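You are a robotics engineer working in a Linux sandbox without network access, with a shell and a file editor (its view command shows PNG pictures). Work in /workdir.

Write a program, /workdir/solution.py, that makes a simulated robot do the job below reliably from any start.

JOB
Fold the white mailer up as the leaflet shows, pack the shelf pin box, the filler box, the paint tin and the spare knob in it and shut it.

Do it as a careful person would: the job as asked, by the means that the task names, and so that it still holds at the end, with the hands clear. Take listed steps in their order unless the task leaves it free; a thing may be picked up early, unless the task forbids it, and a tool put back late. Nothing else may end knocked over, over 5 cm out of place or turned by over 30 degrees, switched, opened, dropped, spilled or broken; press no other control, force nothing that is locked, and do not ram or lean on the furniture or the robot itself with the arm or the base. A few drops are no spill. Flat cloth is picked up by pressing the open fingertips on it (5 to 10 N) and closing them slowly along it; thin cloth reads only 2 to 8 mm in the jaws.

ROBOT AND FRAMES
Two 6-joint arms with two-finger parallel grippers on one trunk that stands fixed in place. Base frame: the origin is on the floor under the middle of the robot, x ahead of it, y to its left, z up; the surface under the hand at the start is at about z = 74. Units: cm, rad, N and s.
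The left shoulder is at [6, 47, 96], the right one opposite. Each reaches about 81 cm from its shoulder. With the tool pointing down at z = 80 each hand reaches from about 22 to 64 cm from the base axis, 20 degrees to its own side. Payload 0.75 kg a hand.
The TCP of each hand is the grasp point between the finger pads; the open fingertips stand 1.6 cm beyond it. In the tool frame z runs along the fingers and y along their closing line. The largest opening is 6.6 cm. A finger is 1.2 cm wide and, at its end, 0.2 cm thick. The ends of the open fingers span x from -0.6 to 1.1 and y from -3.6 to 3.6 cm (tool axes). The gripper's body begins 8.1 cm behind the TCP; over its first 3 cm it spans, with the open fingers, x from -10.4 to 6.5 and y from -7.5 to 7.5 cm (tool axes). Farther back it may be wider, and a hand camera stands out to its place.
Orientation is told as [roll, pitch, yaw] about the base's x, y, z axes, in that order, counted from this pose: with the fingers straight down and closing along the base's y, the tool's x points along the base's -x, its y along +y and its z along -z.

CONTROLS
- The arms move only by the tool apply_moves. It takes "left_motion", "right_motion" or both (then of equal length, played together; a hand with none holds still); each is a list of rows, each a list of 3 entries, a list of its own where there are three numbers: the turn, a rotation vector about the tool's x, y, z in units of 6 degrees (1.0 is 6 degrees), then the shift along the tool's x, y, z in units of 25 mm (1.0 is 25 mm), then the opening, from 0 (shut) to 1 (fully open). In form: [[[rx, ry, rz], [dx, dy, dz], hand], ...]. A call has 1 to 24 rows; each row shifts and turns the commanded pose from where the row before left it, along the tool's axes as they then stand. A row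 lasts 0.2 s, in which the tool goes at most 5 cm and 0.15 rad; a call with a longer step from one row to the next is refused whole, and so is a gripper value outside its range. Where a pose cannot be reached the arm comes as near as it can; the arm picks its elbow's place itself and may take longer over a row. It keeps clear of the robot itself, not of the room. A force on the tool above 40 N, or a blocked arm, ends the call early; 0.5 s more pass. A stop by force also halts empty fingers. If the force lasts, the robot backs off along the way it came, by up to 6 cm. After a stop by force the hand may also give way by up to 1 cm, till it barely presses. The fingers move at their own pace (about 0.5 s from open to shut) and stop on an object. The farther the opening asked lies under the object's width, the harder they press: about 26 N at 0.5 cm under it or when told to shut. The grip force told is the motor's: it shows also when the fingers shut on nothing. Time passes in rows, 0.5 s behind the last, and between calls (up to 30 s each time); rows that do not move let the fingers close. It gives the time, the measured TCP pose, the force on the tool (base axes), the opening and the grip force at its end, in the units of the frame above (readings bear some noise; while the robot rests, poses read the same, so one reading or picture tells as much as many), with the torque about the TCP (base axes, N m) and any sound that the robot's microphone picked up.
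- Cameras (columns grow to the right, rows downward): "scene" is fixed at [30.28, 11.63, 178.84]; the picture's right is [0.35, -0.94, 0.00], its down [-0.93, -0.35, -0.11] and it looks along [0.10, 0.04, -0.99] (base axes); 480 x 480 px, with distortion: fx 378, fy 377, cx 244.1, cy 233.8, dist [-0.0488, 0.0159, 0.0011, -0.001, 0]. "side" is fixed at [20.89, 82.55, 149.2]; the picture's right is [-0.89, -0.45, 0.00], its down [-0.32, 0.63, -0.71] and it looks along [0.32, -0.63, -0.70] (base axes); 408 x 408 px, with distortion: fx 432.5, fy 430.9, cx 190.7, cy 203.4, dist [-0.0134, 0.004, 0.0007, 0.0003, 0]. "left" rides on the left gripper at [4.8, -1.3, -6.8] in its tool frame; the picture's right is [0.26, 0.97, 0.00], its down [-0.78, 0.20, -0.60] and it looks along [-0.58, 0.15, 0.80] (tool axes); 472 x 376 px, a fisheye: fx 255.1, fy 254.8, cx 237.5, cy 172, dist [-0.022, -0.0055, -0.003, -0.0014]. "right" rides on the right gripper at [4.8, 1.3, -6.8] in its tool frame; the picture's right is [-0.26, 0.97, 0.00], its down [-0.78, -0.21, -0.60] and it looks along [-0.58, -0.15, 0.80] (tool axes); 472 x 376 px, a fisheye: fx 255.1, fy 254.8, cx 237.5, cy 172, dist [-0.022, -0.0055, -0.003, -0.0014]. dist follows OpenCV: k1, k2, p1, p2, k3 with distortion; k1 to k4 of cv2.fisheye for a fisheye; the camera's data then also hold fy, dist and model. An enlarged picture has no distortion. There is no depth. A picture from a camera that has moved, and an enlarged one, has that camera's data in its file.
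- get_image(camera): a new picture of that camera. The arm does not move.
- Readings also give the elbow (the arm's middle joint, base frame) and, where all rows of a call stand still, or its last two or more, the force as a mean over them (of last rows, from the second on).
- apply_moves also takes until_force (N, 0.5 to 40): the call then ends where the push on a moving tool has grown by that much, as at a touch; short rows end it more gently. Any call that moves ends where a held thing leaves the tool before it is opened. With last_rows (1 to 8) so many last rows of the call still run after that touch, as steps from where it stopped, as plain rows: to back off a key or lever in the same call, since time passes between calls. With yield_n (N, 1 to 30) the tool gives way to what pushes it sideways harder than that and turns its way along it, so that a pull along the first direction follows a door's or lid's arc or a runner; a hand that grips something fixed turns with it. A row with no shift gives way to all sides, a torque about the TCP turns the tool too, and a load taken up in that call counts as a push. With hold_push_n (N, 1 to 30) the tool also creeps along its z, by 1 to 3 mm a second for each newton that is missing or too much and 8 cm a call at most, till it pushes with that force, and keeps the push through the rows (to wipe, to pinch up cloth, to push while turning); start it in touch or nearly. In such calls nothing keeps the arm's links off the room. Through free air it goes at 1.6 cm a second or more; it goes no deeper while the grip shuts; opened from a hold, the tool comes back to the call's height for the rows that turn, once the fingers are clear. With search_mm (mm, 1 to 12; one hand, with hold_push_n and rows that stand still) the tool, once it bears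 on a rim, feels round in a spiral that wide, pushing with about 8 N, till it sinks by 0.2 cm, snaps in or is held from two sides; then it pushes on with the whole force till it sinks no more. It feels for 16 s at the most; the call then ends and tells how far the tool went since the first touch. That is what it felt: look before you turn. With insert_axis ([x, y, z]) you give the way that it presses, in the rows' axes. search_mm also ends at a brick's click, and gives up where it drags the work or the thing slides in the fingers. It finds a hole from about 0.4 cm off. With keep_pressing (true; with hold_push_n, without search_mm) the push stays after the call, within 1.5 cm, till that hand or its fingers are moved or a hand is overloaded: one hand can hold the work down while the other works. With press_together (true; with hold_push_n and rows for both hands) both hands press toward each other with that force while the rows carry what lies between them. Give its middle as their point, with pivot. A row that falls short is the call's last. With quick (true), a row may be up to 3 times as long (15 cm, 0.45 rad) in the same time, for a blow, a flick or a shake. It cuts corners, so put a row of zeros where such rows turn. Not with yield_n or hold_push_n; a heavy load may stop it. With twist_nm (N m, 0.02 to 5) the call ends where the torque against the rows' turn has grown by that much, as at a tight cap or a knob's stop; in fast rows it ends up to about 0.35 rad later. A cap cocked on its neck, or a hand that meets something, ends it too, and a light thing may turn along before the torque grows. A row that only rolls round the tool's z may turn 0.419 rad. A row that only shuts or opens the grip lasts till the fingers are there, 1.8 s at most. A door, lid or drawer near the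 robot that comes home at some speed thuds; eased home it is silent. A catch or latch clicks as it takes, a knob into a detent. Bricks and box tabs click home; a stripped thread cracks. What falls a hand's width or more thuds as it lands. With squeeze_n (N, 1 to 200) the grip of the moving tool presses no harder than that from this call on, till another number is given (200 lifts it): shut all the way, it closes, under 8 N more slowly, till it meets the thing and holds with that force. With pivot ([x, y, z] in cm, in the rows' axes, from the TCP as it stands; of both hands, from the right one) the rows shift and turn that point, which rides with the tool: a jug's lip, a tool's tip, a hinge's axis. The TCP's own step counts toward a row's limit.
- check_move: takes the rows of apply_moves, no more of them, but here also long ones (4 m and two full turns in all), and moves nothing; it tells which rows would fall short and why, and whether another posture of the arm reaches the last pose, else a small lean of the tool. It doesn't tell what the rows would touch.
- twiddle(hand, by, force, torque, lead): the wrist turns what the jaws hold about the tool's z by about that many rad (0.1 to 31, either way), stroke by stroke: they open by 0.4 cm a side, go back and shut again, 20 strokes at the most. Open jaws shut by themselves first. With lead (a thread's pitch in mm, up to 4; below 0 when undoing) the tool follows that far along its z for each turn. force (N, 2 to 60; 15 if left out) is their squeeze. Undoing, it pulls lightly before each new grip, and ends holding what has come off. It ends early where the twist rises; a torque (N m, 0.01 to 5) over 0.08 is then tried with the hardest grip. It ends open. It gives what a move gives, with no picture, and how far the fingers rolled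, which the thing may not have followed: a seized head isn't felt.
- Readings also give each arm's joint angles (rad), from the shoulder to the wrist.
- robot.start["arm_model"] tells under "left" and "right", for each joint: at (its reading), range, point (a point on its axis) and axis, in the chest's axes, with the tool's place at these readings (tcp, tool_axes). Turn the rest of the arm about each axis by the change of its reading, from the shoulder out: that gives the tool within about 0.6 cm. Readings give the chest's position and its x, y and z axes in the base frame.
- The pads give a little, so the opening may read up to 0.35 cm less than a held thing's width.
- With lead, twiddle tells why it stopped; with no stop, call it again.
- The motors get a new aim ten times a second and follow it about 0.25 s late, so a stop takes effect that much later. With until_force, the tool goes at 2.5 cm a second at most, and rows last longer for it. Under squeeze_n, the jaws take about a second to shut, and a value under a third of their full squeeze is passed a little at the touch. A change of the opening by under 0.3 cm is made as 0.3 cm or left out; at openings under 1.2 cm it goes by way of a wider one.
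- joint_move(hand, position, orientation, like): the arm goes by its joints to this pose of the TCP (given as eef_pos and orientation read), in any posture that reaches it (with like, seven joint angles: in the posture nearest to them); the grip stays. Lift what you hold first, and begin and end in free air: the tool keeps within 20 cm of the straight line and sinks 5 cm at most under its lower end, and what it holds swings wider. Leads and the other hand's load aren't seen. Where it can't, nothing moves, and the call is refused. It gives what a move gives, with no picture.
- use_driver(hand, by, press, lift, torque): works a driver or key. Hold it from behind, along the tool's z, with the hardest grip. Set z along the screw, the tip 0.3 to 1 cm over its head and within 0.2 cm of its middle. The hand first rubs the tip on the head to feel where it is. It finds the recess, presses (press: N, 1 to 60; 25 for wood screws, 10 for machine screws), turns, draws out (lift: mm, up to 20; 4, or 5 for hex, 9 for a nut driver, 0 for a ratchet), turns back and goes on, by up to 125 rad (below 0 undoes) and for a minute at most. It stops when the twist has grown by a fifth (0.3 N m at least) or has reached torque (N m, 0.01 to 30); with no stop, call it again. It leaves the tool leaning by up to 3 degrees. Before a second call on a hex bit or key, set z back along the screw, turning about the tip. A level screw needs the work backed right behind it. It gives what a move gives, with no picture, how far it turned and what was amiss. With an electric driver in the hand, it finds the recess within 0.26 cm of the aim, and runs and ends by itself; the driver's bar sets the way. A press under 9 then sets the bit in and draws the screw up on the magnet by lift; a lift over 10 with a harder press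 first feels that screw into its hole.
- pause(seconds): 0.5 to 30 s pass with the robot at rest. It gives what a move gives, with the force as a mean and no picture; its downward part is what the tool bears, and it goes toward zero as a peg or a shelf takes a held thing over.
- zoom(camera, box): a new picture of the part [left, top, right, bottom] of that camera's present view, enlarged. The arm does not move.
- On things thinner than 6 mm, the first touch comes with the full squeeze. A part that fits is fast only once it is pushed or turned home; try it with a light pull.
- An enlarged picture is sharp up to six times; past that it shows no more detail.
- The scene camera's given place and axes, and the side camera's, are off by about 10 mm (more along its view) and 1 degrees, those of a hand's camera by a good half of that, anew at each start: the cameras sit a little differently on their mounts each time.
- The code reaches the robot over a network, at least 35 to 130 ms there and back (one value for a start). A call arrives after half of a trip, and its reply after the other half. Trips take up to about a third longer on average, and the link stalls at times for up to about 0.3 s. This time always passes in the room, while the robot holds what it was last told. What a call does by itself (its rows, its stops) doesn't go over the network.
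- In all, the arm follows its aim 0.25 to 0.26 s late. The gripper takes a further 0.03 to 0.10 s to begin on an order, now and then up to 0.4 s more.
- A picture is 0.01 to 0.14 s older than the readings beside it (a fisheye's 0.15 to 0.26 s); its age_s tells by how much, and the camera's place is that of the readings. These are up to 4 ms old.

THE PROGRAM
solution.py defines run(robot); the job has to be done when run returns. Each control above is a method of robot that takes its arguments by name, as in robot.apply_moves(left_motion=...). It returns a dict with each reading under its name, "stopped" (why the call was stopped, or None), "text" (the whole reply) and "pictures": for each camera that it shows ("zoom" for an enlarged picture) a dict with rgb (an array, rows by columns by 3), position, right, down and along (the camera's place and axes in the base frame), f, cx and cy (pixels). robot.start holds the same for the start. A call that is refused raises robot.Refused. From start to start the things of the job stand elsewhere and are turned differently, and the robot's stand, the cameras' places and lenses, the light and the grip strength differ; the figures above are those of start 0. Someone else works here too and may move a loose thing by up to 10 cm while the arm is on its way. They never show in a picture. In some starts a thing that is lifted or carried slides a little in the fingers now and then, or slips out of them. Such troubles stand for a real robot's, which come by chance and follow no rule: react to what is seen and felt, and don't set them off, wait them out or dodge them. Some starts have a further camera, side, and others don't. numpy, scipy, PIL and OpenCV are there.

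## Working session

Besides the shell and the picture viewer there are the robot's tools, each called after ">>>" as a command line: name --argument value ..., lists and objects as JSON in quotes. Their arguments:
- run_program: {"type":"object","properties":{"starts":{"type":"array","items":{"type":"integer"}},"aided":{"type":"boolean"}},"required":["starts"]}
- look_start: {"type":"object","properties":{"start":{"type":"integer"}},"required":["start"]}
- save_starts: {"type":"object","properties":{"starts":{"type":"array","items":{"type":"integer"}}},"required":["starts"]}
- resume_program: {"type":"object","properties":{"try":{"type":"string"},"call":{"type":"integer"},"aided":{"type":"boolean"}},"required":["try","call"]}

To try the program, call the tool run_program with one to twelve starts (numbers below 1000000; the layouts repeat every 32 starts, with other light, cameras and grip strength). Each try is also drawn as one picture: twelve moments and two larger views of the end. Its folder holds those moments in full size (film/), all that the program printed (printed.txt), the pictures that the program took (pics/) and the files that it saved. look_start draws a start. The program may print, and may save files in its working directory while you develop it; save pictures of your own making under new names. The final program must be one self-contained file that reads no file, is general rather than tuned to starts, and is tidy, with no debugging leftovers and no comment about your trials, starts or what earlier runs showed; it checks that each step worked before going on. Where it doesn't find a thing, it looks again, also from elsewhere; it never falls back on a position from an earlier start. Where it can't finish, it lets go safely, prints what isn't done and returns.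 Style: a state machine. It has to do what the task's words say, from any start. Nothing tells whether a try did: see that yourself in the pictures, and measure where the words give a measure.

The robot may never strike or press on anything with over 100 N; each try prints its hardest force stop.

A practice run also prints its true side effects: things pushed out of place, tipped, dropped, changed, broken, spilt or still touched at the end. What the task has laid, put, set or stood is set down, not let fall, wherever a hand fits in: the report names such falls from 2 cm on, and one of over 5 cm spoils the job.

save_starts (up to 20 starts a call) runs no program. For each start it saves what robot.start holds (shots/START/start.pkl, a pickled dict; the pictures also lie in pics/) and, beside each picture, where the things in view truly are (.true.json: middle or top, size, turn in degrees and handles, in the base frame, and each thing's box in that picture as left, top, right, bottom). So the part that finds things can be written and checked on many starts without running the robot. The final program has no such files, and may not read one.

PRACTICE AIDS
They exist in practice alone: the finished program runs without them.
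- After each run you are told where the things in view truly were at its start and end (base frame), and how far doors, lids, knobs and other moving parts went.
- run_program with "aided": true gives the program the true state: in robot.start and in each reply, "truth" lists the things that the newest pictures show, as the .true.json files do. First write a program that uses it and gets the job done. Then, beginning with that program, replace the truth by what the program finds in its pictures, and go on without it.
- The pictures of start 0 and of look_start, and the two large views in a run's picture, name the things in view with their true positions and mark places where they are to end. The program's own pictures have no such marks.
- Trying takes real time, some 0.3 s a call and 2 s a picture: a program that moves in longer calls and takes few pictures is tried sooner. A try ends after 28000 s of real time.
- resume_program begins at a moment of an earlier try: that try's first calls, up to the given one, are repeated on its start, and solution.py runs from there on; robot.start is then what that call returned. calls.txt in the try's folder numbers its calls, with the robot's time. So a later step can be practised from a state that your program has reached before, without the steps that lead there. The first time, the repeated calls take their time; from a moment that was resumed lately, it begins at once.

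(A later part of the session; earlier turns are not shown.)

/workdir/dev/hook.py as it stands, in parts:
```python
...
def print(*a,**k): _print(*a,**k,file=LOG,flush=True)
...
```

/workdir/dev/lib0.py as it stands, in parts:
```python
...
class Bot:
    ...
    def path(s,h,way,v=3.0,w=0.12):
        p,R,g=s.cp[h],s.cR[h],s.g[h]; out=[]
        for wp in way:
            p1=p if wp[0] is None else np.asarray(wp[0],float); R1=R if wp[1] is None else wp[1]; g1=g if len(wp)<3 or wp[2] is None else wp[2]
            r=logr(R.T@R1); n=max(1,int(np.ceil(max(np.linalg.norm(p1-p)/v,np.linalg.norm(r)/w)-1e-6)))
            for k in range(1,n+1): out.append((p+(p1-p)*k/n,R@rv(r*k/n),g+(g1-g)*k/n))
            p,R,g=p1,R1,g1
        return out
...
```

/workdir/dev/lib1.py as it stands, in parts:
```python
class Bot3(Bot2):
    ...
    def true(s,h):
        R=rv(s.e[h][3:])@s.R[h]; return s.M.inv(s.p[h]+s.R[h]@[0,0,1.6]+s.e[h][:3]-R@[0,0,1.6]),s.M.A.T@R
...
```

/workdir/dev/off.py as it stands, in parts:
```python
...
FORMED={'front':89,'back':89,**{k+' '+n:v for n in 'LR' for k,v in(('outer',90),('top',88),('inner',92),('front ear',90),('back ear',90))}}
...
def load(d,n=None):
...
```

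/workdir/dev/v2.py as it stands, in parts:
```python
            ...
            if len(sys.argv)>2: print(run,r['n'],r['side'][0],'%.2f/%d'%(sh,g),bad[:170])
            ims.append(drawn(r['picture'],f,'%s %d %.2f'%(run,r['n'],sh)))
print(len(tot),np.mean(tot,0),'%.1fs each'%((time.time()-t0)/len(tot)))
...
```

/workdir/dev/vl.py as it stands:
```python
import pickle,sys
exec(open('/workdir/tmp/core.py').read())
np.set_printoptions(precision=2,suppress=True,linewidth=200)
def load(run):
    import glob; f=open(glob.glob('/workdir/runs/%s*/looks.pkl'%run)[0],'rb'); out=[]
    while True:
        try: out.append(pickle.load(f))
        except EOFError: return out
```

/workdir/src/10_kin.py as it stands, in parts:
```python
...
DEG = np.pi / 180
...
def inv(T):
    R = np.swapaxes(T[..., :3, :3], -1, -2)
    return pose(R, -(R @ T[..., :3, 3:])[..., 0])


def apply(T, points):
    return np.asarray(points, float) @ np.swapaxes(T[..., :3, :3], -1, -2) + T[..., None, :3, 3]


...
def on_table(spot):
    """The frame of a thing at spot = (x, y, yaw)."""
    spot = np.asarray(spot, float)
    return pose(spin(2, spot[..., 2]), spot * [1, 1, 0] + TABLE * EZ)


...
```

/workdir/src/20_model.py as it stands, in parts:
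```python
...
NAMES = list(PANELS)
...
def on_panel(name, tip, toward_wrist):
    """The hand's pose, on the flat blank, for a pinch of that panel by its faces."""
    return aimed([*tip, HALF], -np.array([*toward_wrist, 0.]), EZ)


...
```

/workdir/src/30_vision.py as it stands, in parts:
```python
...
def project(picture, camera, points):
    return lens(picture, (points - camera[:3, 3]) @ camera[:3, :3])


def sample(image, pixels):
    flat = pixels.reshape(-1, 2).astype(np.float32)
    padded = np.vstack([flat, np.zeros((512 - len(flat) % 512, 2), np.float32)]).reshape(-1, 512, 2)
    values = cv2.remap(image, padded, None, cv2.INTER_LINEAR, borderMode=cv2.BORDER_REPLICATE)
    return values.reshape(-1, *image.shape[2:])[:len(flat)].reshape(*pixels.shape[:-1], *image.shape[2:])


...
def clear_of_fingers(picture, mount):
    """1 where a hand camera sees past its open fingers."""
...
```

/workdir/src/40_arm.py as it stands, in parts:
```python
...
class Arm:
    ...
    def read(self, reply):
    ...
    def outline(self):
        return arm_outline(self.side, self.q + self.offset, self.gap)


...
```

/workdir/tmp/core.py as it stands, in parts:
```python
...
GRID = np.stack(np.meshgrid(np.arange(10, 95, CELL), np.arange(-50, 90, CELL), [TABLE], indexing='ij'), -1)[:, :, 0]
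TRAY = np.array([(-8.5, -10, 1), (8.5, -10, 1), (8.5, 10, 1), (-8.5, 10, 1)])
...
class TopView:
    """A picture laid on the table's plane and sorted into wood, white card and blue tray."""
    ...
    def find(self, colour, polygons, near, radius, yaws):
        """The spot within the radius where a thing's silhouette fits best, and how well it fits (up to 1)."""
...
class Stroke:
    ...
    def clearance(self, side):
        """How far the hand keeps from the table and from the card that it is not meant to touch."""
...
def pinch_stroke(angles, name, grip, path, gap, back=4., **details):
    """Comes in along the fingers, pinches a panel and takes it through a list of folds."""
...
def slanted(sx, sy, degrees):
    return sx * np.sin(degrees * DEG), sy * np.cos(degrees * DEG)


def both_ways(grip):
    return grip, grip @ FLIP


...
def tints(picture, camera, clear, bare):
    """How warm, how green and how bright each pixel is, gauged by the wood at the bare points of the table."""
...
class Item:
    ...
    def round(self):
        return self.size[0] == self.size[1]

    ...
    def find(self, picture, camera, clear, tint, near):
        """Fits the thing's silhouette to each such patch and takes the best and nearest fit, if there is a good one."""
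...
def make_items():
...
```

```bash
cd /workdir; cat dev/pk.py; cat > dev/j2.py <<'E'
exec(open('/workdir/dev/off.py').read())
import glob,io,contextlib
for d in sorted(glob.glob('/workdir/runs/06[345]_start*')):
    with contextlib.redirect_stdout(io.StringIO()): j=load(d.split('/')[-1]+'/',400)
    n=int(d.split('start')[-1]); T={t['name']:t for t in json.load(open(f'/workdir/shots/{n}/pics/000_scene.true.json'))['things']}
    t=T['shallow blue tray']; F=on_table([*t['centre'][:2],t['yaw']*DEG]); out=[]
    for it in make_items():
        k=T[it.name]; p=apply(inv(F)@on_table([*k['centre'][:2],k['yaw']*DEG]),it.outline()); out.append((np.array(t['size'][:2])/2-abs(p[:,:2])).min().round(1))
    print(d[-11:],(j.room.tray[:2]-t['centre'][:2]).round(1),round((j.room.tray[2]/DEG-t['yaw']+45)%90-45),t['size'],*out)
E
OMP_NUM_THREADS=1 python dev/j2.py; python - <<'E'
import pickle,cv2
f=open('/workdir/runs/065_start20/items.pkl','rb'); r=pickle.load(f)
cv2.imwrite('/workdir/tmp/a.png',cv2.resize(r['picture']['rgb'][...,::-1],None,fx=2,fy=2))
E
```

```text
# usage: pk.py RUN_startS[:n1,n2,...] ... [size]: pictures taken at these calls side by side -> tmp/pk.png
import sys,glob,cv2,numpy as np,re
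ims=[]; size=int(sys.argv[-1]) if sys.argv[-1].isdigit() else 400
for a in sys.argv[1:]:
    if a.isdigit(): continue
    r,ns=a.split(':'); d='/workdir/runs/'+r.replace('_','_start')
    calls=[l.split() for l in open(d+'/calls.txt') if re.match(r' *\d+ ',l)]
    fs=[f for f in sorted(glob.glob(d+'/pics/*.png'),key=lambda f:int(f.split('/')[-1].split('_')[0])) if '/000_' not in f]
    num=[int(c[0]) for c in calls if c[3] in('zoom','get_image')][-len(fs):]
    for n in map(int,ns.split(',')):
        i=int(np.argmin([abs(k-n) for k in num])); im=cv2.imread(fs[i]); im=cv2.resize(im,(size,size*im.shape[0]//im.shape[1]),interpolation=cv2.INTER_AREA); im=np.vstack([im,np.zeros((size-im.shape[0],size,3),np.uint8)])
        cv2.putText(im,'%s %d'%(r,num[i]),(3,14),0,.5,(0,0,255),1); ims.append(im)
w=min(len(ims),1200//size); ims+=[ims[0]*0]*(-len(ims)%w)
cv2.imwrite('/workdir/tmp/pk.png',np.vstack([np.hstack(ims[i:i+w]) for i in range(0,len(ims),w)]))Traceback (most recent call last):
  File "/workdir/dev/j2.py", line 6, in <module>
    t=T['shallow blue tray']; F=on_table([*t['centre'][:2],t['yaw']*DEG]); out=[]
      ~^^^^^^^^^^^^^^^^^^^^^
KeyError: 'shallow blue tray'
```

View /workdir/tmp/a.png

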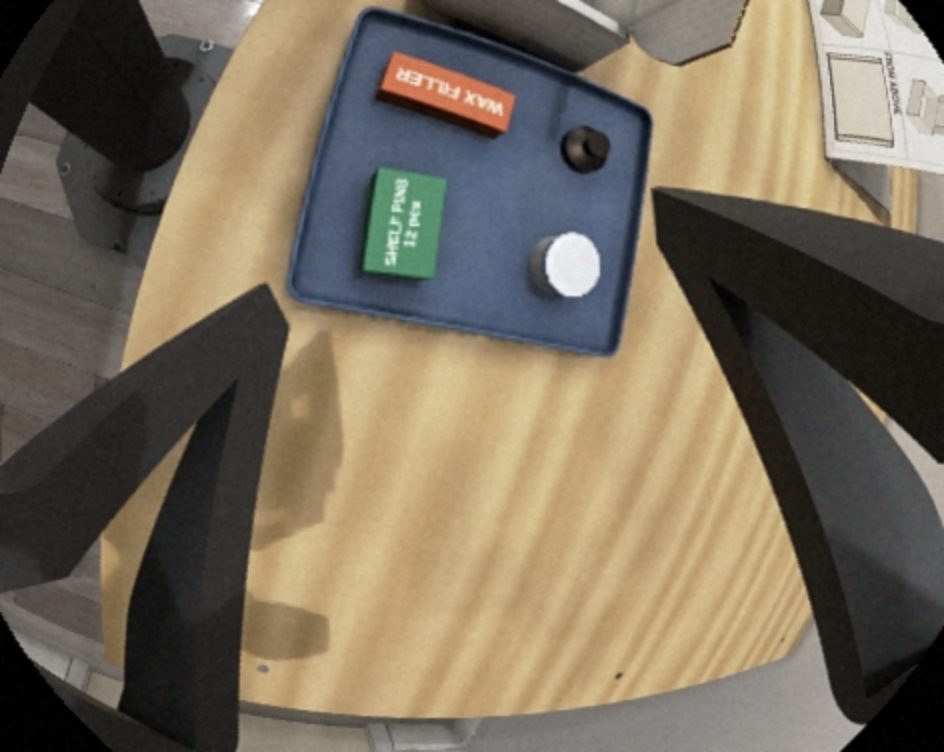

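```bash
cd /workdir; sed -i "s/t=T\['shallow blue tray'\];/t=T.get('shallow blue tray') or j.truth['shallow blue tray'];/; s/k=T\[it.name\]/k=T.get(it.name) or j.truth[it.name]/" dev/j2.py; OMP_NUM_THREADS=1 python dev/j2.py; cat src/30_vision.py | sed -n 1,75p
```

```text
/063_start0 [-0.1 -0.1] -1 [17.0, 20.0, 1.4] 3.0 3.2 2.4 2.1
/063_start1 [0.7 2.4] 0 [17.0, 20.0, 1.4] 3.0 3.2 2.4 2.2
063_start11 [-0.3  0.6] 0 [17.0, 20.0, 1.4] 3.1 3.1 2.3 2.0
063_start14 [ 0.5 -0.4] 1 [17.0, 20.0, 1.4] 3.0 3.2 2.4 2.1
063_start21 [0.6 0. ] 1 [17.0, 20.0, 1.4] 3.1 3.2 2.3 2.1
/063_start3 [-0.1  0.5] -2 [17.0, 20.0, 1.4] 3.0 3.2 2.4 2.1
/063_start5 [0.5 0.2] -3 [17.0, 20.0, 1.4] 3.1 3.2 2.4 2.1
/063_start8 [-0.7 -0.9] 2 [17.0, 20.0, 1.4] 3.0 3.2 2.4 2.0
/064_start1 [ 0.7 -1.1] 0 [17.0, 20.0, 1.4] 3.0 3.2 2.4 2.2
064_start10 [-1.  0.] -3 [17.0, 20.0, 1.4] 3.1 3.2 2.3 2.2
064_start12 [-0.4  0.3] 1 [17.0, 20.0, 1.4] 3.1 3.1 2.3 2.0
064_start13 [-0.4  0.1] -1 [17.0, 20.0, 1.4] 3.1 3.2 2.3 2.1
064_start15 [-3.3 -0.1] 0 [17.0, 20.0, 1.4] 3.0 3.3 2.4 2.1
064_start16 [ 0.3 -0.8] -1 [17.0, 20.0, 1.4] 3.1 3.2 2.4 2.0
064_start17 [ 0.1 -0.5] 1 [17.0, 20.0, 1.4] 3.0 3.2 2.3 2.1
/064_start2 [-0.2 -0.1] -1 [17.0, 20.0, 1.4] 3.0 3.3 2.4 2.1
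/064_start4 [-0.6 -0.4] -1 [17.0, 20.0, 1.4] 3.1 3.2 2.3 2.2
/064_start6 [-0.1  0.2] 2 [17.0, 20.0, 1.4] 3.0 3.2 2.3 2.1
/064_start7 [0.9 0.7] 1 [17.0, 20.0, 1.4] 3.0 3.3 2.3 2.1
/064_start9 [0.5 1.4] -2 [17.0, 20.0, 1.4] 3.0 3.1 2.3 2.1
065_start18 [0.7 0.5] -1 [17.0, 20.0, 1.4] 3.0 3.2 2.3 2.0
065_start19 [0.6 0.3] -2 [17.0, 20.0, 1.4] 3.1 3.2 2.4 2.0
065_start20 [ 0.1 -2.3] -3 [17.0, 20.0, 1.4] 2.6 3.0 2.7 1.8
065_start22 [-0.4  0. ] 1 [17.0, 20.0, 1.4] 3.1 3.1 2.3 2.0
065_start23 [-1.7 -0.3] -1 [17.0, 20.0, 1.4] 3.1 3.2 2.3 2.1
065_start24 [ 1.1 -0.6] -1 [17.0, 20.0, 1.4] 3.1 3.2 2.3 2.1
065_start25 [-0.4  0.2] -2 [17.0, 20.0, 1.4] 3.0 3.2 2.3 2.1
065_start26 [ 0.3 -0.4] 0 [17.0, 20.0, 1.4] 3.1 3.2 2.3 2.1
065_start27 [-0.6 -0.1] 2 [17.0, 20.0, 1.4] 3.0 3.2 2.4 2.1
065_start28 [ 0.7 -0.2] -1 [17.0, 20.0, 1.4] 3.0 3.2 2.3 2.1
065_start29 [ 0.1 -1.5] 2 [17.0, 20.0, 1.4] 3.0 3.2 2.3 2.0
065_start30 [-0.3 -0.3] 0 [17.0, 20.0, 1.4] 3.0 3.2 2.3 2.1


# ---------------------------------------------------------------- pictures

def lens(picture, points):
    """The pixels of points given in the camera's axes."""
    x, y, z = np.moveaxis(points, -1, 0)
    model, k = picture.get('model'), picture.get('dist')
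    if model == 'fisheye':
        r = np.hypot(x, y) + 1e-9
        t = np.minimum(np.arctan2(r, z), 1.45)
        scale = t * np.polyval([k[3], k[2], k[1], k[0], 1], t * t) / r
        u, v = x * scale, y * scale
    else:
        u, v = x / np.maximum(z, 1e-3), y / np.maximum(z, 1e-3)
        if k is not None:
            r2 = np.minimum(u * u + v * v, 2)
            scale = np.polyval([k[4], k[1], k[0], 1], r2)
            u, v = (u * scale + 2 * k[2] * u * v + k[3] * (r2 + 2 * u * u),
                    v * scale + k[2] * (r2 + 2 * v * v) + 2 * k[3] * u * v)
    return np.stack([picture['cx'] + picture['f'] * u, picture['cy'] + picture.get('fy', picture['f']) * v], -1)


def camera_pose(data):
    u, _, vt = np.linalg.svd(np.c_[data['right'], data['down'], data['along']])
    return pose(u @ vt, data['position'])


def project(picture, camera, points):
    return lens(picture, (points - camera[:3, 3]) @ camera[:3, :3])


def sample(image, pixels):
    flat = pixels.reshape(-1, 2).astype(np.float32)
    padded = np.vstack([flat, np.zeros((512 - len(flat) % 512, 2), np.float32)]).reshape(-1, 512, 2)
    values = cv2.remap(image, padded, None, cv2.INTER_LINEAR, borderMode=cv2.BORDER_REPLICATE)
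    return values.reshape(-1, *image.shape[2:])[:len(flat)].reshape(*pixels.shape[:-1], *image.shape[2:])


def disc(size):
    return cv2.getStructuringElement(cv2.MORPH_ELLIPSE, (size, size))


def clear_of_robot(rgb):
    """1 where the picture shows neither the black robot nor its own border."""
    bright = rgb.max(2)
    dark = (bright < .3 * np.percentile(bright, 90)).astype(np.uint8)
    clear = 1 - cv2.dilate(cv2.morphologyEx(dark, cv2.MORPH_OPEN, disc(11)), disc(9))
    clear[:3] = clear[-3:] = clear[:, :3] = clear[:, -3:] = 0
    return clear.astype(np.float32)


def across(pixels, along, outward):
    """Unit normals of lines in the picture, pointing to the outward side."""
    n = unit((along - pixels)[:, ::-1] * [1, -1])
    return n * np.where(((outward - pixels) * n).sum(1) < 0, -1, 1)[:, None]


def strongest(change, strength, s, reach):
    """For profiles along lines, the best peak of the change near the middle: its offset and its strength."""
    peak = (change[:, 1:-1] >= change[:, :-2]) & (change[:, 1:-1] > change[:, 2:])
    score = np.where(peak, np.minimum(strength[:, 1:-1], .35) * np.exp(-.5 * (s[1:-1] / reach) ** 2), 0)
    i, row = score.argmax(1) + 1, np.arange(len(change))
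    a, b, c = change[row, i - 1], change[row, i], change[row, i + 1]
    return s[i] + .25 * np.clip((a - c) / (a - 2 * b + c - 1e-6), -1, 1), np.where(score.max(1) > 0, strength[row, i], 0)


def profiles(image, pixels, normals, reach):
    """Offsets along the normals, and the picture's values a pixel before and a pixel beyond each."""
    s = np.arange(-reach - 1.5, reach + 1.6, .5)
    values = sample(image, pixels[:, None] + s[:, None] * normals[:, None])
    return s[2:-2], values[:, :-4], values[:, 4:]


def robust_step(J, misfit, weight, scale, z):
```

```bash
cd /workdir; cat > dev/j3.py <<'E'
exec(open('/workdir/dev/off.py').read())
import glob,io,contextlib
for d in sorted(glob.glob('/workdir/runs/06[345]_start*')):
    with contextlib.redirect_stdout(io.StringIO()): j=load(d.split('/')[-1]+'/',400)
    if not os.path.exists(d+'/items.pkl'): continue
    f=open(d+'/items.pkl','rb'); out=''
    for k in range(3):
        r=pickle.load(f); t=r['truth'].get('shallow blue tray')
        if not t: continue
        P,C=r['picture'],r['camera']; clear=clear_of_fingers(P,r['mount'])
        tint=tints(P,C,clear,GRID[(j.room.free > 3) & (abs(GRID[..., 0] - j.room.front - 21) < 18)])
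        v=TopView(P,C); yaws=j.room.tray[2]+np.arange(-30,31,3)*DEG
        t0=time.time(); s,sc=v.find(v.blue,[TRAY],j.room.tray,14,yaws)
        e=lambda s,sc:' %s %d %.2f'%((s[:2]-t['centre'][:2]).round(1),round((s[2]/DEG-t['yaw']+45)%90-45),sc)
        out+=' |'+e(s,sc)
        px=project(P,C,GRID); seen=v.seen&(sample(clear,px)>.99); w=sample(tint[0].astype(np.float32),px)
        v.blue,v.wood,v.white=seen&(w<-.3),seen&(w>.3),seen&False
        out+=e(*v.find(v.blue,[TRAY],j.room.tray,14,yaws))
    print(d[-11:],out)
E
OMP_NUM_THREADS=1 python dev/j3.py
```

```text
063_start14  | [ 0.  -0.4] 1 0.39 [ 0.  -0.4] 1 0.70 | [ 0.  -0.4] 1 0.20 [0.  0.1] -2 0.41 | [0.  0.1] -2 0.27 [-0.5  0.1] -2 0.68
/063_start5  | [2.  0.2] 0 0.34 [2.  0.2] 3 0.67 | [ 1.  -0.3] 0 0.33 [ 1.  -0.3] 0 0.56 | [ 1.5 -0.1] -2 0.57 [ 1.5 -0.1] -2 0.42
064_start12  | [-0.9 -0.2] 1 0.28 [-0.9 -0.2] 1 0.69 | [-0.9  0.3] -2 0.41 [-0.9  0.3] -2 0.34 | [4.1 4.8] 10 0.22 [2.1 4.3] 31 0.18
064_start13  | [0.1 0.1] 2 0.76 [0.6 0.1] 2 0.70 | [0.1 0.6] -1 0.19 [-0.4  0.6] -7 0.36 | [0.5 0.6] 0 0.28 [0.5 0.6] 0 0.53
064_start15  | [-0.3  0.3] -18 0.52 [ 0.2 -0.2] -18 0.48 | [-1.3 -2.2] -6 0.43 [-1.3 -2.2] -6 0.40 | [-1.3  1.3] -3 0.49 [-1.3  1.8] -3 0.41
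064_start16  | [ 1.  -0.2] 1 0.32 [ 0.5 -0.2] 1 0.61 | [ 6.5 -2.2] 1 0.20 [ 1.  -0.7] -2 0.45 | [-3.   0.8] -2 0.15 [-5.5  1.8] -2 0.12
/064_start2  | [-0.5  0.2] 1 0.27 [0.  0.2] 1 0.68 | [-0.5 -0.3] 1 0.23 [-0.5 -0.3] 1 0.51 | [1.5 4.7] 7 0.24 [0.  1.7] 19 0.14
/064_start4  | [ 0.8 -0.6] 1 0.26 [ 0.8 -0.6] 1 0.66 | [ 0.3 -1.1] 1 0.24 [ 0.8 -1.1] -2 0.50 | [0.3 0.4] -2 0.64 [0.3 0.4] -2 0.55
/064_start6  | [0.4 0.7] 2 0.34 [0.4 0.7] 2 0.68 | [0.9 0.7] 2 0.60 [0.9 0.7] 2 0.47 | [1.4 0.2] 2 0.49 [ 1.9 -0.3] 5 0.39
/064_start7  | [0.4 0.2] 1 0.82 [0.4 0.2] 1 0.71 | [-0.1  0.7] 1 0.41 [0.4 0.7] 1 0.20 | [  4.4 -12.8] 31 0.12 [0.4 0.7] 1 0.22
/064_start9  | [0.9 0.2] 0 0.67 [0.9 0.2] 3 0.55 | [0.4 0.2] 0 0.65 [0.4 0.7] 0 0.53
065_start18  | [ 0.2 -0.5] -1 0.33 [ 0.2 -0.5] -1 0.69 | [ 0.2 -0.5] -1 0.16 [ 0.2 -1. ] -1 0.34 | [ 0.6 -0.4] -1 0.15 [1.1 0.1] -7 0.38
065_start19  | [ 0.1 -0.1] 1 0.81 [ 0.1 -0.1] 1 0.73 | [0.1 0.4] -2 0.63 [0.1 0.4] -2 0.44 | [0.1 0.4] -2 0.22 [-0.4  0.4] -2 0.20
065_start20  | [-0.2  0. ] 1 0.31 [-0.2  0. ] 1 0.61 | [-12.7  -4. ] 22 0.16 [-0.7  0. ] 1 0.40 | [-0.7  0. ] -2 0.15 [-0.7  0. ] -2 0.44
065_start22  | [-0.4  0. ] 1 0.86 [-0.4  0. ] 1 0.72 | [-0.9 -0.5] -2 0.31 [-0.9 -0.5] -2 0.44 | [ 0.1 -0.5] 1 0.71 [0.1 0. ] 1 0.60
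065_start23  | [0.3 0.2] 2 0.71 [0.3 0.2] 2 0.67 | [-1.2  1.7] 17 0.17 [-1.2  1.7] 11 0.34 | [ 0.1 -0.1] 3 0.17 [ 0.1 -0.1] 3 0.36
065_start24  | [-0.4 -0.6] 2 0.31 [-0.4 -0.6] 2 0.67 | [-0.9 -0.1] -1 0.15 [-0.9 -0.1] -1 0.38 | [11.1  8.9] 2 0.12 [ 9.6 10.4] 5 0.16
065_start25  | [-0.9  0.2] 1 0.39 [-0.9  0.7] -2 0.69 | [-0.9  0.2] 1 0.21 [-0.4  0.2] 1 0.40 | [4.6 9.7] -32 0.16 [ 4.6 11.2] -17 0.23
065_start26  | [ 0.3 -0.4] 0 0.43 [0.3 0.1] 0 0.68 | [ 0.3 -0.4] 0 0.22 [ 0.3 -0.4] 0 0.41 | [0.3 0.1] 0 0.26 [0.3 0.1] 0 0.54
065_start27  | [-0.1 -0.1] 2 0.71 [-0.1  0.4] 2 0.66 | [-0.1  0.4] 2 0.25 [-0.1  0.4] 2 0.46 | [ 1.9 -1.6] 8 0.38 [ 1.9 -1.6] 8 0.30
065_start28  | [ 0.7 -0.2] 2 0.39 [ 0.7 -0.2] 2 0.71 | [0.7 0.3] -1 0.58 [0.7 0.8] 5 0.52 | [ 0.6 -0.6] 4 0.47 [ 0.6 -0.6] 4 0.38
065_start29  | [0.1 0.2] 2 0.31 [0.1 0.2] 2 0.68 | [0.1 0.2] 2 0.22 [0.1 0.2] 2 0.58 | [ 0.1 -0.3] 2 0.22 [ 0.1 -0.3] 2 0.53
065_start30  | [-0.8 -0.3] 0 0.58 [-0.8  0.2] 0 0.67 | [-0.8 -0.3] 3 0.13 [-0.8 -0.3] 3 0.49 | [-0.3 -0.3] 0 0.32 [-0.3 -0.3] 0 0.59
```

View /workdir/runs/065_start27/m2.png

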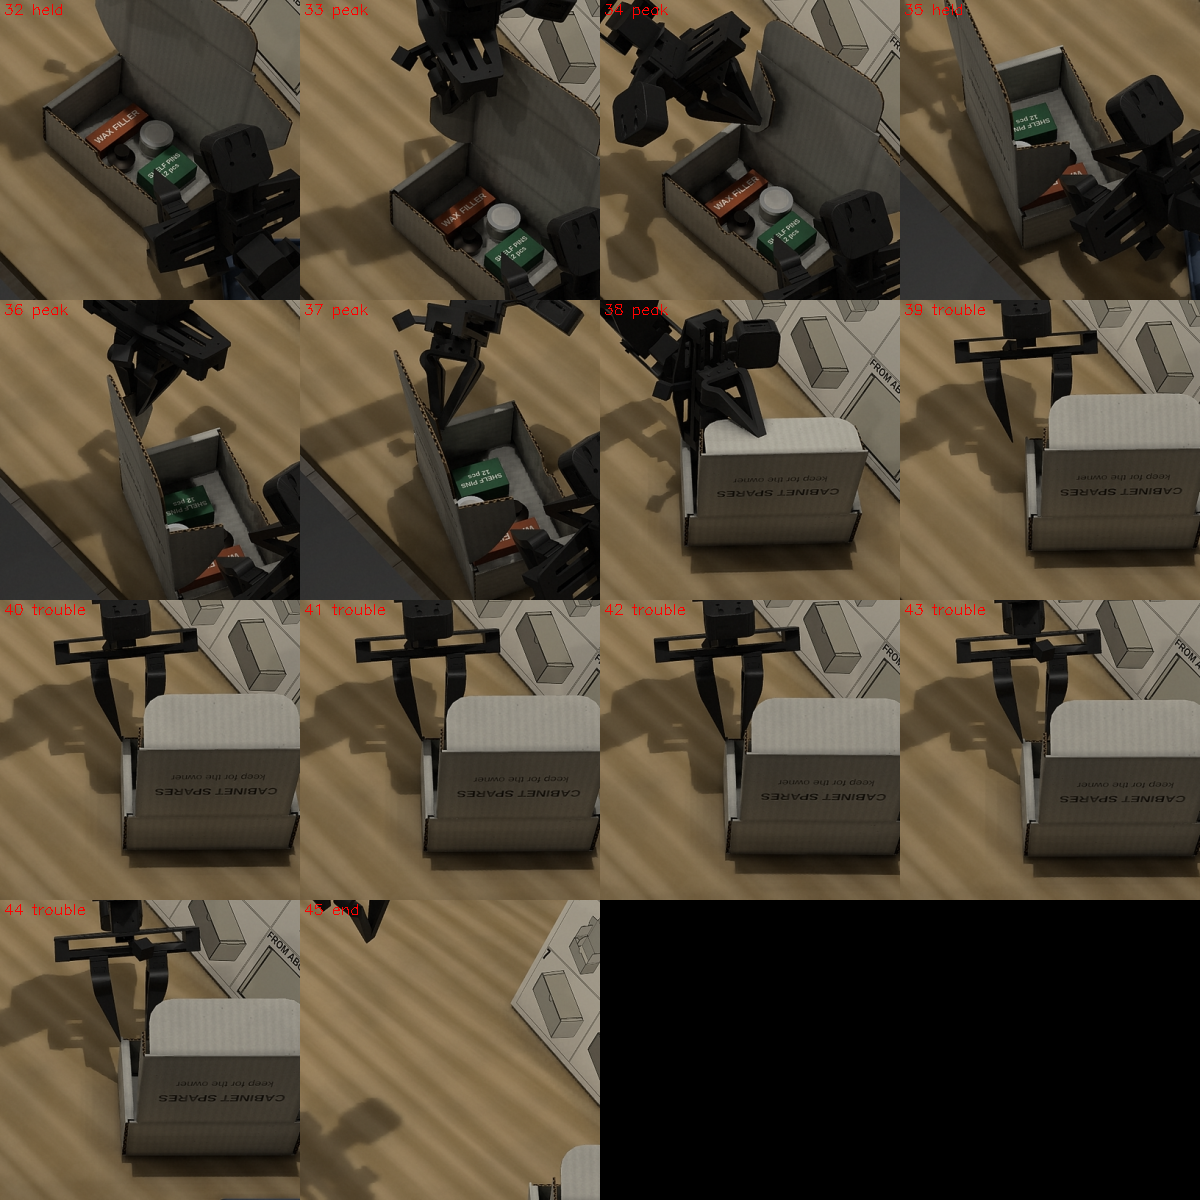

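```bash
cd /workdir; grep -h -A1 "drag by front ear" runs/06[3-5]_start*/log.txt | grep stroke | sort | awk '{print $2,$3,$4,$6}' | uniq -c; for f in runs/06[3-5]_start*/log.txt; do awk -v f=$f '/^STATE/{s=$2} /^drag by/{print s,$3,($4=="ear"?"ear":"")}' $f; done | sort | uniq -c; sed -n 680,710p runs/065_start27/calls.txt | cut -c1-200
```

```text
      5 front ear L w-1
     19 front ear L w1
      9 front ear R w-1
     17 front ear R w1
     44 close_sides front 
      9 close_sides front ear
     21 fold_tuck front 
      5 fold_tuck front ear
     36 fold_wings front 
     21 pack_things front 
      8 pack_things front ear
      6 shut_lid front ear
     11 stand_walls back ear
     29 stand_walls front 
     24 stand_walls front ear
     67 turn_ears front 
      2 turn_ears wing 
680 1257.1 s apply_moves
681 1258.3 s joint_move
682 1262.1 s apply_moves
683 1263.5 s apply_moves
684 1264.5 s pause
685 1264.6 s get_image
686 1267.2 s apply_moves
687 1267.3 s zoom
688 1268.5 s apply_moves
689 1269.3 s joint_move
690 1270.6 s apply_moves
691 1273.1 s apply_moves
692 1277.7 s apply_moves
693 1278.9 s joint_move
694 1282.4 s apply_moves
695 1283.6 s apply_moves
696 1284.7 s pause
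697 1284.7 s get_image
698 1290.5 s apply_moves
699 1292.4 s apply_moves
700 1293.6 s joint_move
701 1298.2 s apply_moves
702 1299.6 s apply_moves
703 1300.6 s pause
704 1300.7 s get_image
705 1303.0 s apply_moves
706 1309.6 s apply_moves
707 1309.6 s zoom
708 1310.9 s apply_moves
709 1311.7 s joint_move
710 1313.0 s apply_moves
```

```bash
cd /workdir; cat > dev/j4.py <<'E'
exec(open('/workdir/dev/off.py').read())
for extra in ({}, {'wing R':92,'wing L':92,'tuck':61}):
  A={**dict.fromkeys(NAMES[1:],0.),**FORMED,**extra}
  for x,y in ((11.3,-8.8),(12.2,-8.9),(13,-8.9),(13.8,-9)):
    o=[]
    for sl in (5,15,28,40):
        for g in both_ways(on_panel('front ear R',(x,y),slanted(-1,-1,sl))):
            s=pinch_stroke(A,'front ear R',g,[{'front ear R':90}],4); a=s.clearance('left'); s.touch=tuple(t for t in s.touch if t!='front')+('back ear R',); o.append('%d:%.1f/%.1f'%(sl,a,s.clearance('left')))
    print(x,*o)
E
OMP_NUM_THREADS=1 python dev/j4.py; cat src/70_fold.py
```

```text
11.3 5:-1.2/-1.2 5:2.8/1.5 15:0.9/0.9 15:2.9/0.9 28:3.0/0.5 28:3.0/0.0 40:3.0/0.1 40:3.0/0.1
12.2 5:-1.2/-1.2 5:1.9/1.9 15:0.0/0.0 15:2.0/1.7 28:2.1/1.3 28:2.1/0.7 40:2.2/0.4 40:2.2/-0.2
13 5:-1.2/-1.2 5:1.1/1.1 15:-0.5/-0.5 15:1.3/2.4 28:1.3/1.9 28:1.3/1.3 40:1.4/0.9 40:1.4/0.2
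13.8 5:-1.2/-1.2 5:0.3/0.3 15:-1.1/-1.1 15:0.6/2.0 28:0.6/1.7 28:0.6/2.0 40:0.6/1.5 40:0.6/0.7
11.3 5:-1.2/-1.2 5:-1.1/-1.1 15:-1.1/-1.1 15:-0.3/-0.3 28:0.1/0.1 28:1.9/0.0 40:2.8/0.1 40:3.0/0.1
12.2 5:-1.2/-1.2 5:-1.0/-1.0 15:-1.1/-1.1 15:-1.1/-1.1 28:-0.4/-0.4 28:1.0/0.7 40:2.0/0.4 40:2.2/-0.2
13 5:-1.2/-1.2 5:-1.1/-1.1 15:-1.1/-1.1 15:-1.1/-1.1 28:-0.8/-0.8 28:0.2/0.2 40:1.2/0.9 40:1.4/0.2
13.8 5:-1.2/-1.2 5:-1.4/-1.4 15:-1.1/-1.1 15:-1.0/-1.0 28:-0.8/-0.8 28:-0.4/-0.4 40:0.4/0.4 40:0.6/0.7


# ---------------------------------------------------------------- folding

class Folder(Hands):

    def pry_strokes(self, angles, ears):
        """One fingertip presses behind a crease while the other lifts the ear's edge off the table."""
        strokes, leans = [], (0, 0, 10, 20, 30, 40)
        for name in ears:
            panel = PANELS[name]
            heel = np.array([7.44 * panel.out[0], 7.8 * np.sign(panel.crease[1]), 2 * HALF + .07])
            flat = about(heel, -2.8 * DEG * panel.axis) @ aimed(heel + panel.out * OPEN / 2, -EZ, panel.out)
            shapes = [{**angles, name: lean} for lean in leans]
            for T in both_ways(flat):
                poses = [shift(z=3 * (k == 0)) @ about(heel, panel.axis * lean * DEG) @ T for k, lean in enumerate(leans)]
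                strokes.append(Stroke(poses, OPEN, shapes, (name, panel.parent), name=name, rests=[heel, heel + 7 * panel.out]))
        return strokes

    def best_pry(self, ears):
        """How to lift one of these ears or, while the mailer offers no grip, any ear that will give one."""
        angles = self.box.angles
        if self.handles(angles):
            return self.choose(self.pry_strokes(angles, [ear for ear in ears if angles[ear] > 3] or ears))
        strokes = self.fitting(self.pry_strokes(angles, [ear for ear in EARS if max(angles[ear], angles[PANELS[ear].parent]) < RAISED]))
        strokes = sorted(self.possible(strokes, self.box.frame, 0), key=lambda stroke: (angles[stroke.name] < 3, stroke.name not in ears))
        for least, stroke in itertools.product((.12, 0, -.5), strokes):
            if self.handles({**angles, stroke.name: RAISED + 2}, least):
                return stroke
        raise Trouble('no ear is within reach')

    def land(self, arm, T, out):
        """Sets the fingertips down with a firm push, again until they stand where they should."""
        for _ in range(3):
            self.trace(arm, [shift(z=1.2) @ T], push=0)
            self.trace(arm, [T], push=7, speed=.3)
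            arm.follow([arm.aim], push=np.clip(arm.push + .6 * (20 - arm.force[2]), 0, 12))
            servo = wrap(arm.links() - arm.aim)
            self.look(arm)
            miss = gap_between(T, self.box.hand(arm))
            print('    miss out %.2f along %.2f z %.2f tilt %.1f F %s push %.0f' % (miss[:3] @ out, miss[:3] @ np.cross(out, EZ), miss[2], miss[3:] @ np.cross(out, EZ) / DEG, arm.force.round(), arm.push))
            if -.35 < miss[:3] @ out < .85 and np.linalg.norm(miss[:2]) < 1.1 and miss[2] < .17:
                return
            arm.bias += .3 * servo

    def pry(self, stroke):
        arm, panel, box = self.left, PANELS[stroke.name], self.box
        before = box.angles[stroke.name]
        self.reach(arm, stroke)
        self.land(arm, stroke.poses[1], panel.out)
        arm.leaning = True
        arm.jaws(2.6, 12, 5)
        T = arm.aimed_pose()
        heel = apply(T, [[0, -arm.gap / 2 * np.sign(stroke.poses[1, :3, 1] @ panel.out), 0]])[0]
        axis = box.frame[:3, :3] @ panel.axis
        arm.trace([shift(z=.15 * np.sin(a)) @ about(heel, axis * a) @ T for a in np.r_[2, np.linspace(6, 38, 7)] * DEG])
        arm.wait(2)
        self.note('lifted', snap=False)
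        arm.relax()
        T = arm.aimed_pose()
        arm.trace([shift(z=z) @ T for z in (.5, 1, 1.5)] + [shift(z=3) @ T @ shift(z=-2)], [2.6, 2.6, OPEN, OPEN])
        box.disturb(1, 4)
        box.expect({stroke.name: max(before + 6, 12)}, 9)
        self.look(arm)

    def bend_strokes(self, angles, name, grips, names, there, back, rest, gap, **details):
        """Pinches a panel, takes creases through the angles there and eases them back to where they will rest."""
        there, back = through(names, there), through(names, there[-1:] + back)
        return [pinch_stroke(angles, name, way, there + back, gap, peak=2 + len(there), rest=dict(zip(names, rest)), **details)
                for grip in grips for way in both_ways(grip)]

    def bend(self, stroke, push=8):
        arm = self.left
        self.pinch(arm, stroke)
        self.note('pinched', snap=False)
        self.trace(arm, stroke.poses[2:stroke.peak], 0, push=push)
        arm.wait(6)
        self.note('peak')
        self.trace(arm, stroke.poses[stroke.peak:], 0, push=push / 2)
        self.let_go(arm, stroke.gaps[0])
        self.check(arm, 12, 1, 6)

    def wall_strokes(self, angles, wall, n, top=151):
        """Stands a wall up by its raised ear: first half way, then well past upright, with the ear flattened."""
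        ear, sx, sy = wall + ' ear ' + n, SIGN[n], PANELS[wall].out[1]
        now, raised = angles[wall], angles[ear]
        if now < 30:
            grips = [on_panel(ear, (sx * 11.3, sy * 8.5), slanted(sx, sy, slant)) for slant in (60, 70)]
            return self.bend_strokes(angles, ear, grips, [wall, ear], [(now, 52), (now + 10, 54), (70, 54)], [(38, 40)], (41, 31), 5.8)
        steep = wall == 'front' and angles['back'] < 30
        ways = [(10.2, 9.3, 0), (10.2, 9.3, 15), (10.8, 9.4, 30)] if steep else [(11.2, 9.4, 40), (11.8, 9.1, 40), (11.4, 9.3, 50)]
        there = [(max(now, 48), min(raised, 14)), (max(now, 65) + 5, 5), (max(now + 10, 92), 2), (126, 0), (top, -16)]
        grips = [on_panel(ear, (sx * x, sy * y), slanted(sx, sy, slant)) for x, y, slant in ways]
        return self.bend_strokes(angles, ear, grips, [wall, ear], there, [(126, 0), (88, 3)], (sprung_back(top - 4), 3), 5)

    def holds(self, angles, n):
        """How the right hand can hold the mailer at the end opposite to side n: by the closed side, the ears or the flap."""
        sx, far = -SIGN[n], 'outer ' + OPPOSITE[n]
        if far in self.box.locked:
            turns = [leaning(lean, 90 - 90 * sx + aside, 0) for aside in (0, -20 * sx) for lean in (70, 58)]
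            return np.array([pose(R, (sx * 8.49, -2, 6.1) - R @ FLANK) for R in turns])
        if max(angles[far], angles['outer ' + n]) > 10:
            turns = [leaning(lean, 90 - 90 * sx, 0) for lean in (66, 72)]
            return np.array([pose(R, (sx * 8.49, 0, 6.1) - R @ FLANK) for R in turns])
        return np.array([pose(leaning(lean, 90 - 90 * sx + aside, 0), (sx * x, 0, 2 * HALF + .5 * np.sin(lean * DEG)))
                         for x in (12.5, 18.5) for lean in (20, 33, 45) for aside in (0, -25, 25)])

    def ear_strokes(self, angles, wall, n):
        """Pushes an ear round, well past square."""
        ear, sx, sy = wall + ' ear ' + n, SIGN[n], PANELS[wall].out[1]
        now = angles[wall]
        path = through([ear, wall], [(angles[ear], now), (angles[ear] + 25, now + 4), (110, now + 2), (153, now - 2)], 9)
        shapes, turned = [{**angles, **step} for step in path], np.array([step[ear] for step in path])
        ways = ([((20, -90), (32, 10), 180), ((30, -50), (32, 10), -45), ((40, -50), (32, 10), 135)] if wall == 'front' else
                [((48, azimuth), (35, -65), roll) for azimuth in (-30, -15) for roll in (-45, 45)])
        return [push_stroke(ear, (sx * 12.2, sy * 7.3), shapes, turning(first, last, roll, sx, turned / 153),
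                            max((turned < 80).sum() - 1, 0), rest={ear: 88, wall: now - 4}, holds=self.holds(angles, n))
                for first, last, roll in ways]

    def sweep(self, stroke):
        arm = self.left
        self.reach(arm, stroke)
        self.trace(arm, stroke.poses[:stroke.peak], 0, speed=1.5)
        arm.wait(5)
        self.note('peak')
        self.trace(arm, stroke.poses[stroke.peak:], 0)
        self.check(arm, 15, 1, 5)

    def tilt_strokes(self, angles, n):
        """Tips the mailer by its front wall onto a side's flap, which the table then creases."""
        sx, outer, strokes = SIGN[n], PANELS['outer ' + n], []
        path = through(['front'], [(angles['front'],), (91,)], 8)
        tilts = np.r_[np.zeros(len(path)), np.linspace(7, 50, 7), np.linspace(43, 0, 7)] * DEG
        for slant in (0, -20):
            for grip in both_ways(on_panel('front', (sx * 3, -8.8), slanted(sx, -1, slant))):
                stroke = pinch_stroke(angles, 'front', grip, path + path[-1:] * 14, 4, peak=len(path) + 9,
                                      rest={'outer ' + n: 23, 'front': 84})
                stroke.poses[2:] = np.array([about(outer.crease, -outer.axis * tilt) for tilt in tilts]) @ stroke.poses[2:]
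                strokes.append(stroke)
        return strokes

    def side_turns(self, n, turned):
        """For both ways round of the hand: where along the side it works, and its turns as the side's creases add up."""
        return [(y, [spin(0, np.interp(now, (110, 160), (0, aslant)) * DEG)
                     @ leaning(np.interp(now, (105, 175), (38, 0)), 90 - 90 * SIGN[n], roll * SIGN[n]) for now in turned])
                for roll, y, aslant in ((-90, -1.9, 0), (90, -3.2, 15))]

    def side_stroke(self, n, poses, gaps, shapes, peak):
        return Stroke(poses, gaps, shapes, side_names(n) + ['front ear ' + n, 'back ear ' + n], name='inner ' + n,
                      holds=self.holds(shapes[0], n), peak=peak)

    def roll_strokes(self, angles, n):
        """The inner finger wipes the wall's top over the ears and takes the inner wall down; the outer one backs it."""
        sx, names = SIGN[n], side_names(n)
        angles = {**angles, 'front': 90, 'back': 89}
        outer = angles[names[0]]
        rise = through(names + ['at'], [(outer, 0, 0, 19.5), (max(outer, 55), 4, 4, 18.6), (90, 8, 8, 17.8)], 5)
        path = rise + through(names + ['at'], [(90, 8, 8, 17.8), (90, 88, 14, 18), (90, 90, 55, 18.6), (90, 90, 74, 18.9)], 5)[1:]
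        shapes, turned, strokes = [{**angles, **step} for step in path], [sum(step[name] for name in names) for step in path], []
        for y, turns in self.side_turns(n, turned):
            poses, gaps = [], []
            for shape, R, now in zip(shapes, turns, turned):
                T = bearing(names[2], (sx * shape['at'], y), shape, R)
                gaps.append(np.clip(np.interp(now, (140, 168, 195, 225), (7.6, 11.7, 11.3, 9.05)) - sx * T[0, 3], 0, OPEN))
                poses.append(T @ shift(y=gaps[-1] / 2 * np.sign(sx * R[0, 1])))
            strokes.append(self.side_stroke(n, [shift(3.5 * sx, 0, 2) @ poses[0], shift(x=1.5 * sx) @ poses[0], *poses],
                                            [0, 0] + gaps, [angles] * 2 + shapes, 2 + len(rise)))
        return strokes

    def reroll_strokes(self, angles, n):
        """A side that has sprung open again is stood up by the outer finger before the inner one takes it down."""
        sx, names = SIGN[n], side_names(n)
        path = through(names + ['turned', 'x', 'z', 'gap'],
                       [(50, 48, 30, 105, 20, 3.8, OPEN), (50, 48, 50, 105, 11.8, 3.6, 6.4), (90, 48, 40, 112, 9.1, 4.6, 5.4),
                        (90, 62, 40, 130, 9.1, 4.6, 4.9), (90, 80, 40, 153, 9.1, 4.1, 4.2), (90, 90, 50, 168, 9.1, 3.4, 3.4),
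                        (90, 90, 74, 175, 9.05, 2.7, 2.5)], 5)
        strokes, shapes, gaps = [], [{**angles, 'front': 90, 'back': 89, **step} for step in path], [step['gap'] for step in path]
        for y, turns in self.side_turns(n, [step['turned'] for step in path]):
            poses = [pose(R, (sx * step['x'], y, step['z'])) @ shift(y=-step['gap'] / 2 * np.sign(sx * R[0, 1])) for step, R in zip(path, turns)]
            strokes.append(self.side_stroke(n, poses, gaps, shapes, 2))
        return strokes

    def square_walls(self, stroke, n):
        """The holding hand draws the walls upright by side n's ears; it sits down anew where these have slipped away."""
        box, slack = self.box, None
        for _ in range(8):
            self.look(self.left)
            if box.angles['front'] > 86 and 85.5 < box.angles['back'] < 89.5:
                return
            now = ear_tops(box.angles, n)[1] - self.right.grip
            if slack is not None and now > slack + .6:
                self.hold(stroke)
                slack = None
            else:
                slack = now if slack is None else slack
                self.draw_walls(n, {wall: min(goal, box.angles[wall] + 9) for wall, goal in (('front', 89.5), ('back', 87.5))})
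        raise Trouble('the walls do not stand upright')

    def roll(self, stroke):
        arm, box, n = self.left, self.box, stroke.name[-1]
        self.release()
        self.travel(arm, box.frame @ shift(stroke.poses[-1, 0, 3] * .7, -1, 13) @ stroke.poses[-1], OPEN, stroke.wrist)
        self.look(arm)
        self.hold(stroke)
        if box.locked:
            self.look(arm)
        else:
            self.square_walls(stroke, OPPOSITE[n])
        self.travel(arm, box.frame @ stroke.poses[0], stroke.gaps[0], stroke.wrist)
        arm.clicks = self.right.clicks = 0
        self.undertake({'outer ' + n: 50, 'front': 84, 'back': 80})
        self.trace(arm, stroke.poses[:stroke.peak], stroke.gaps[:stroke.peak], speed=.7)
        self.note('risen')
        self.under_way = [closed_side(n)] + [dict(zip(side_names(n), (51, 49, inner)), front=84, back=80) for inner in (3, 60)]
        self.trace(arm, stroke.poses[stroke.peak:], stroke.gaps[stroke.peak:], speed=.7)
        self.note('roll 90/90')
        self.click(stroke)

    def clicked(self):
        return self.left.clicks + self.right.clicks > 1

    def click(self, stroke):
        """Squeezes the inner wall's foot against the outer wall, so that its tabs slide over the slots, and pushes them in.

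        Where they will not go, the holding hand eases the front and back walls out, and then in.
        """
        arm, box, n = self.left, self.box, stroke.name[-1]
        sx, y, held = SIGN[n], stroke.poses[-1, 1, 3], self.right.grip
        R = spin(1, -3 * sx * DEG) @ stroke.poses[-1, :3, :3]
        for height, squeeze, ease in ((1, 7, 0), (.7, 7, 0), (1, 11, .5), (.7, 11, .2), (1, 11, -.4), (.4, 7, 0)):
            if ease and not box.locked:
                self.right.jaws(min(OPEN, held + ease))
            self.trace(arm, [pose(R, (sx * 7.5, y, height))], 3.4, push=0, speed=.4)
            self.trace(arm, [pose(R, (sx * 8.5, y, height + .1))], .9, speed=.15, squeeze_n=40)
            arm.jaws(0, 40, 6)
            self.note('squeezed')
            if not self.clicked():
                arm.jaws(0, squeeze, 4)
                self.trace(arm, [pose(R, (sx * 8.5, y, height - .4))], push=12, speed=.1)
                self.note('pushed', snap=False)
            if self.clicked():
                box.lock(closed_side(n))
                self.under_way = []
                break
        self.let_go(arm, 3, 7)
        self.release()
        self.check(arm, 10, hidden=['top ' + n, 'front ear ' + n, 'back ear ' + n])
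```

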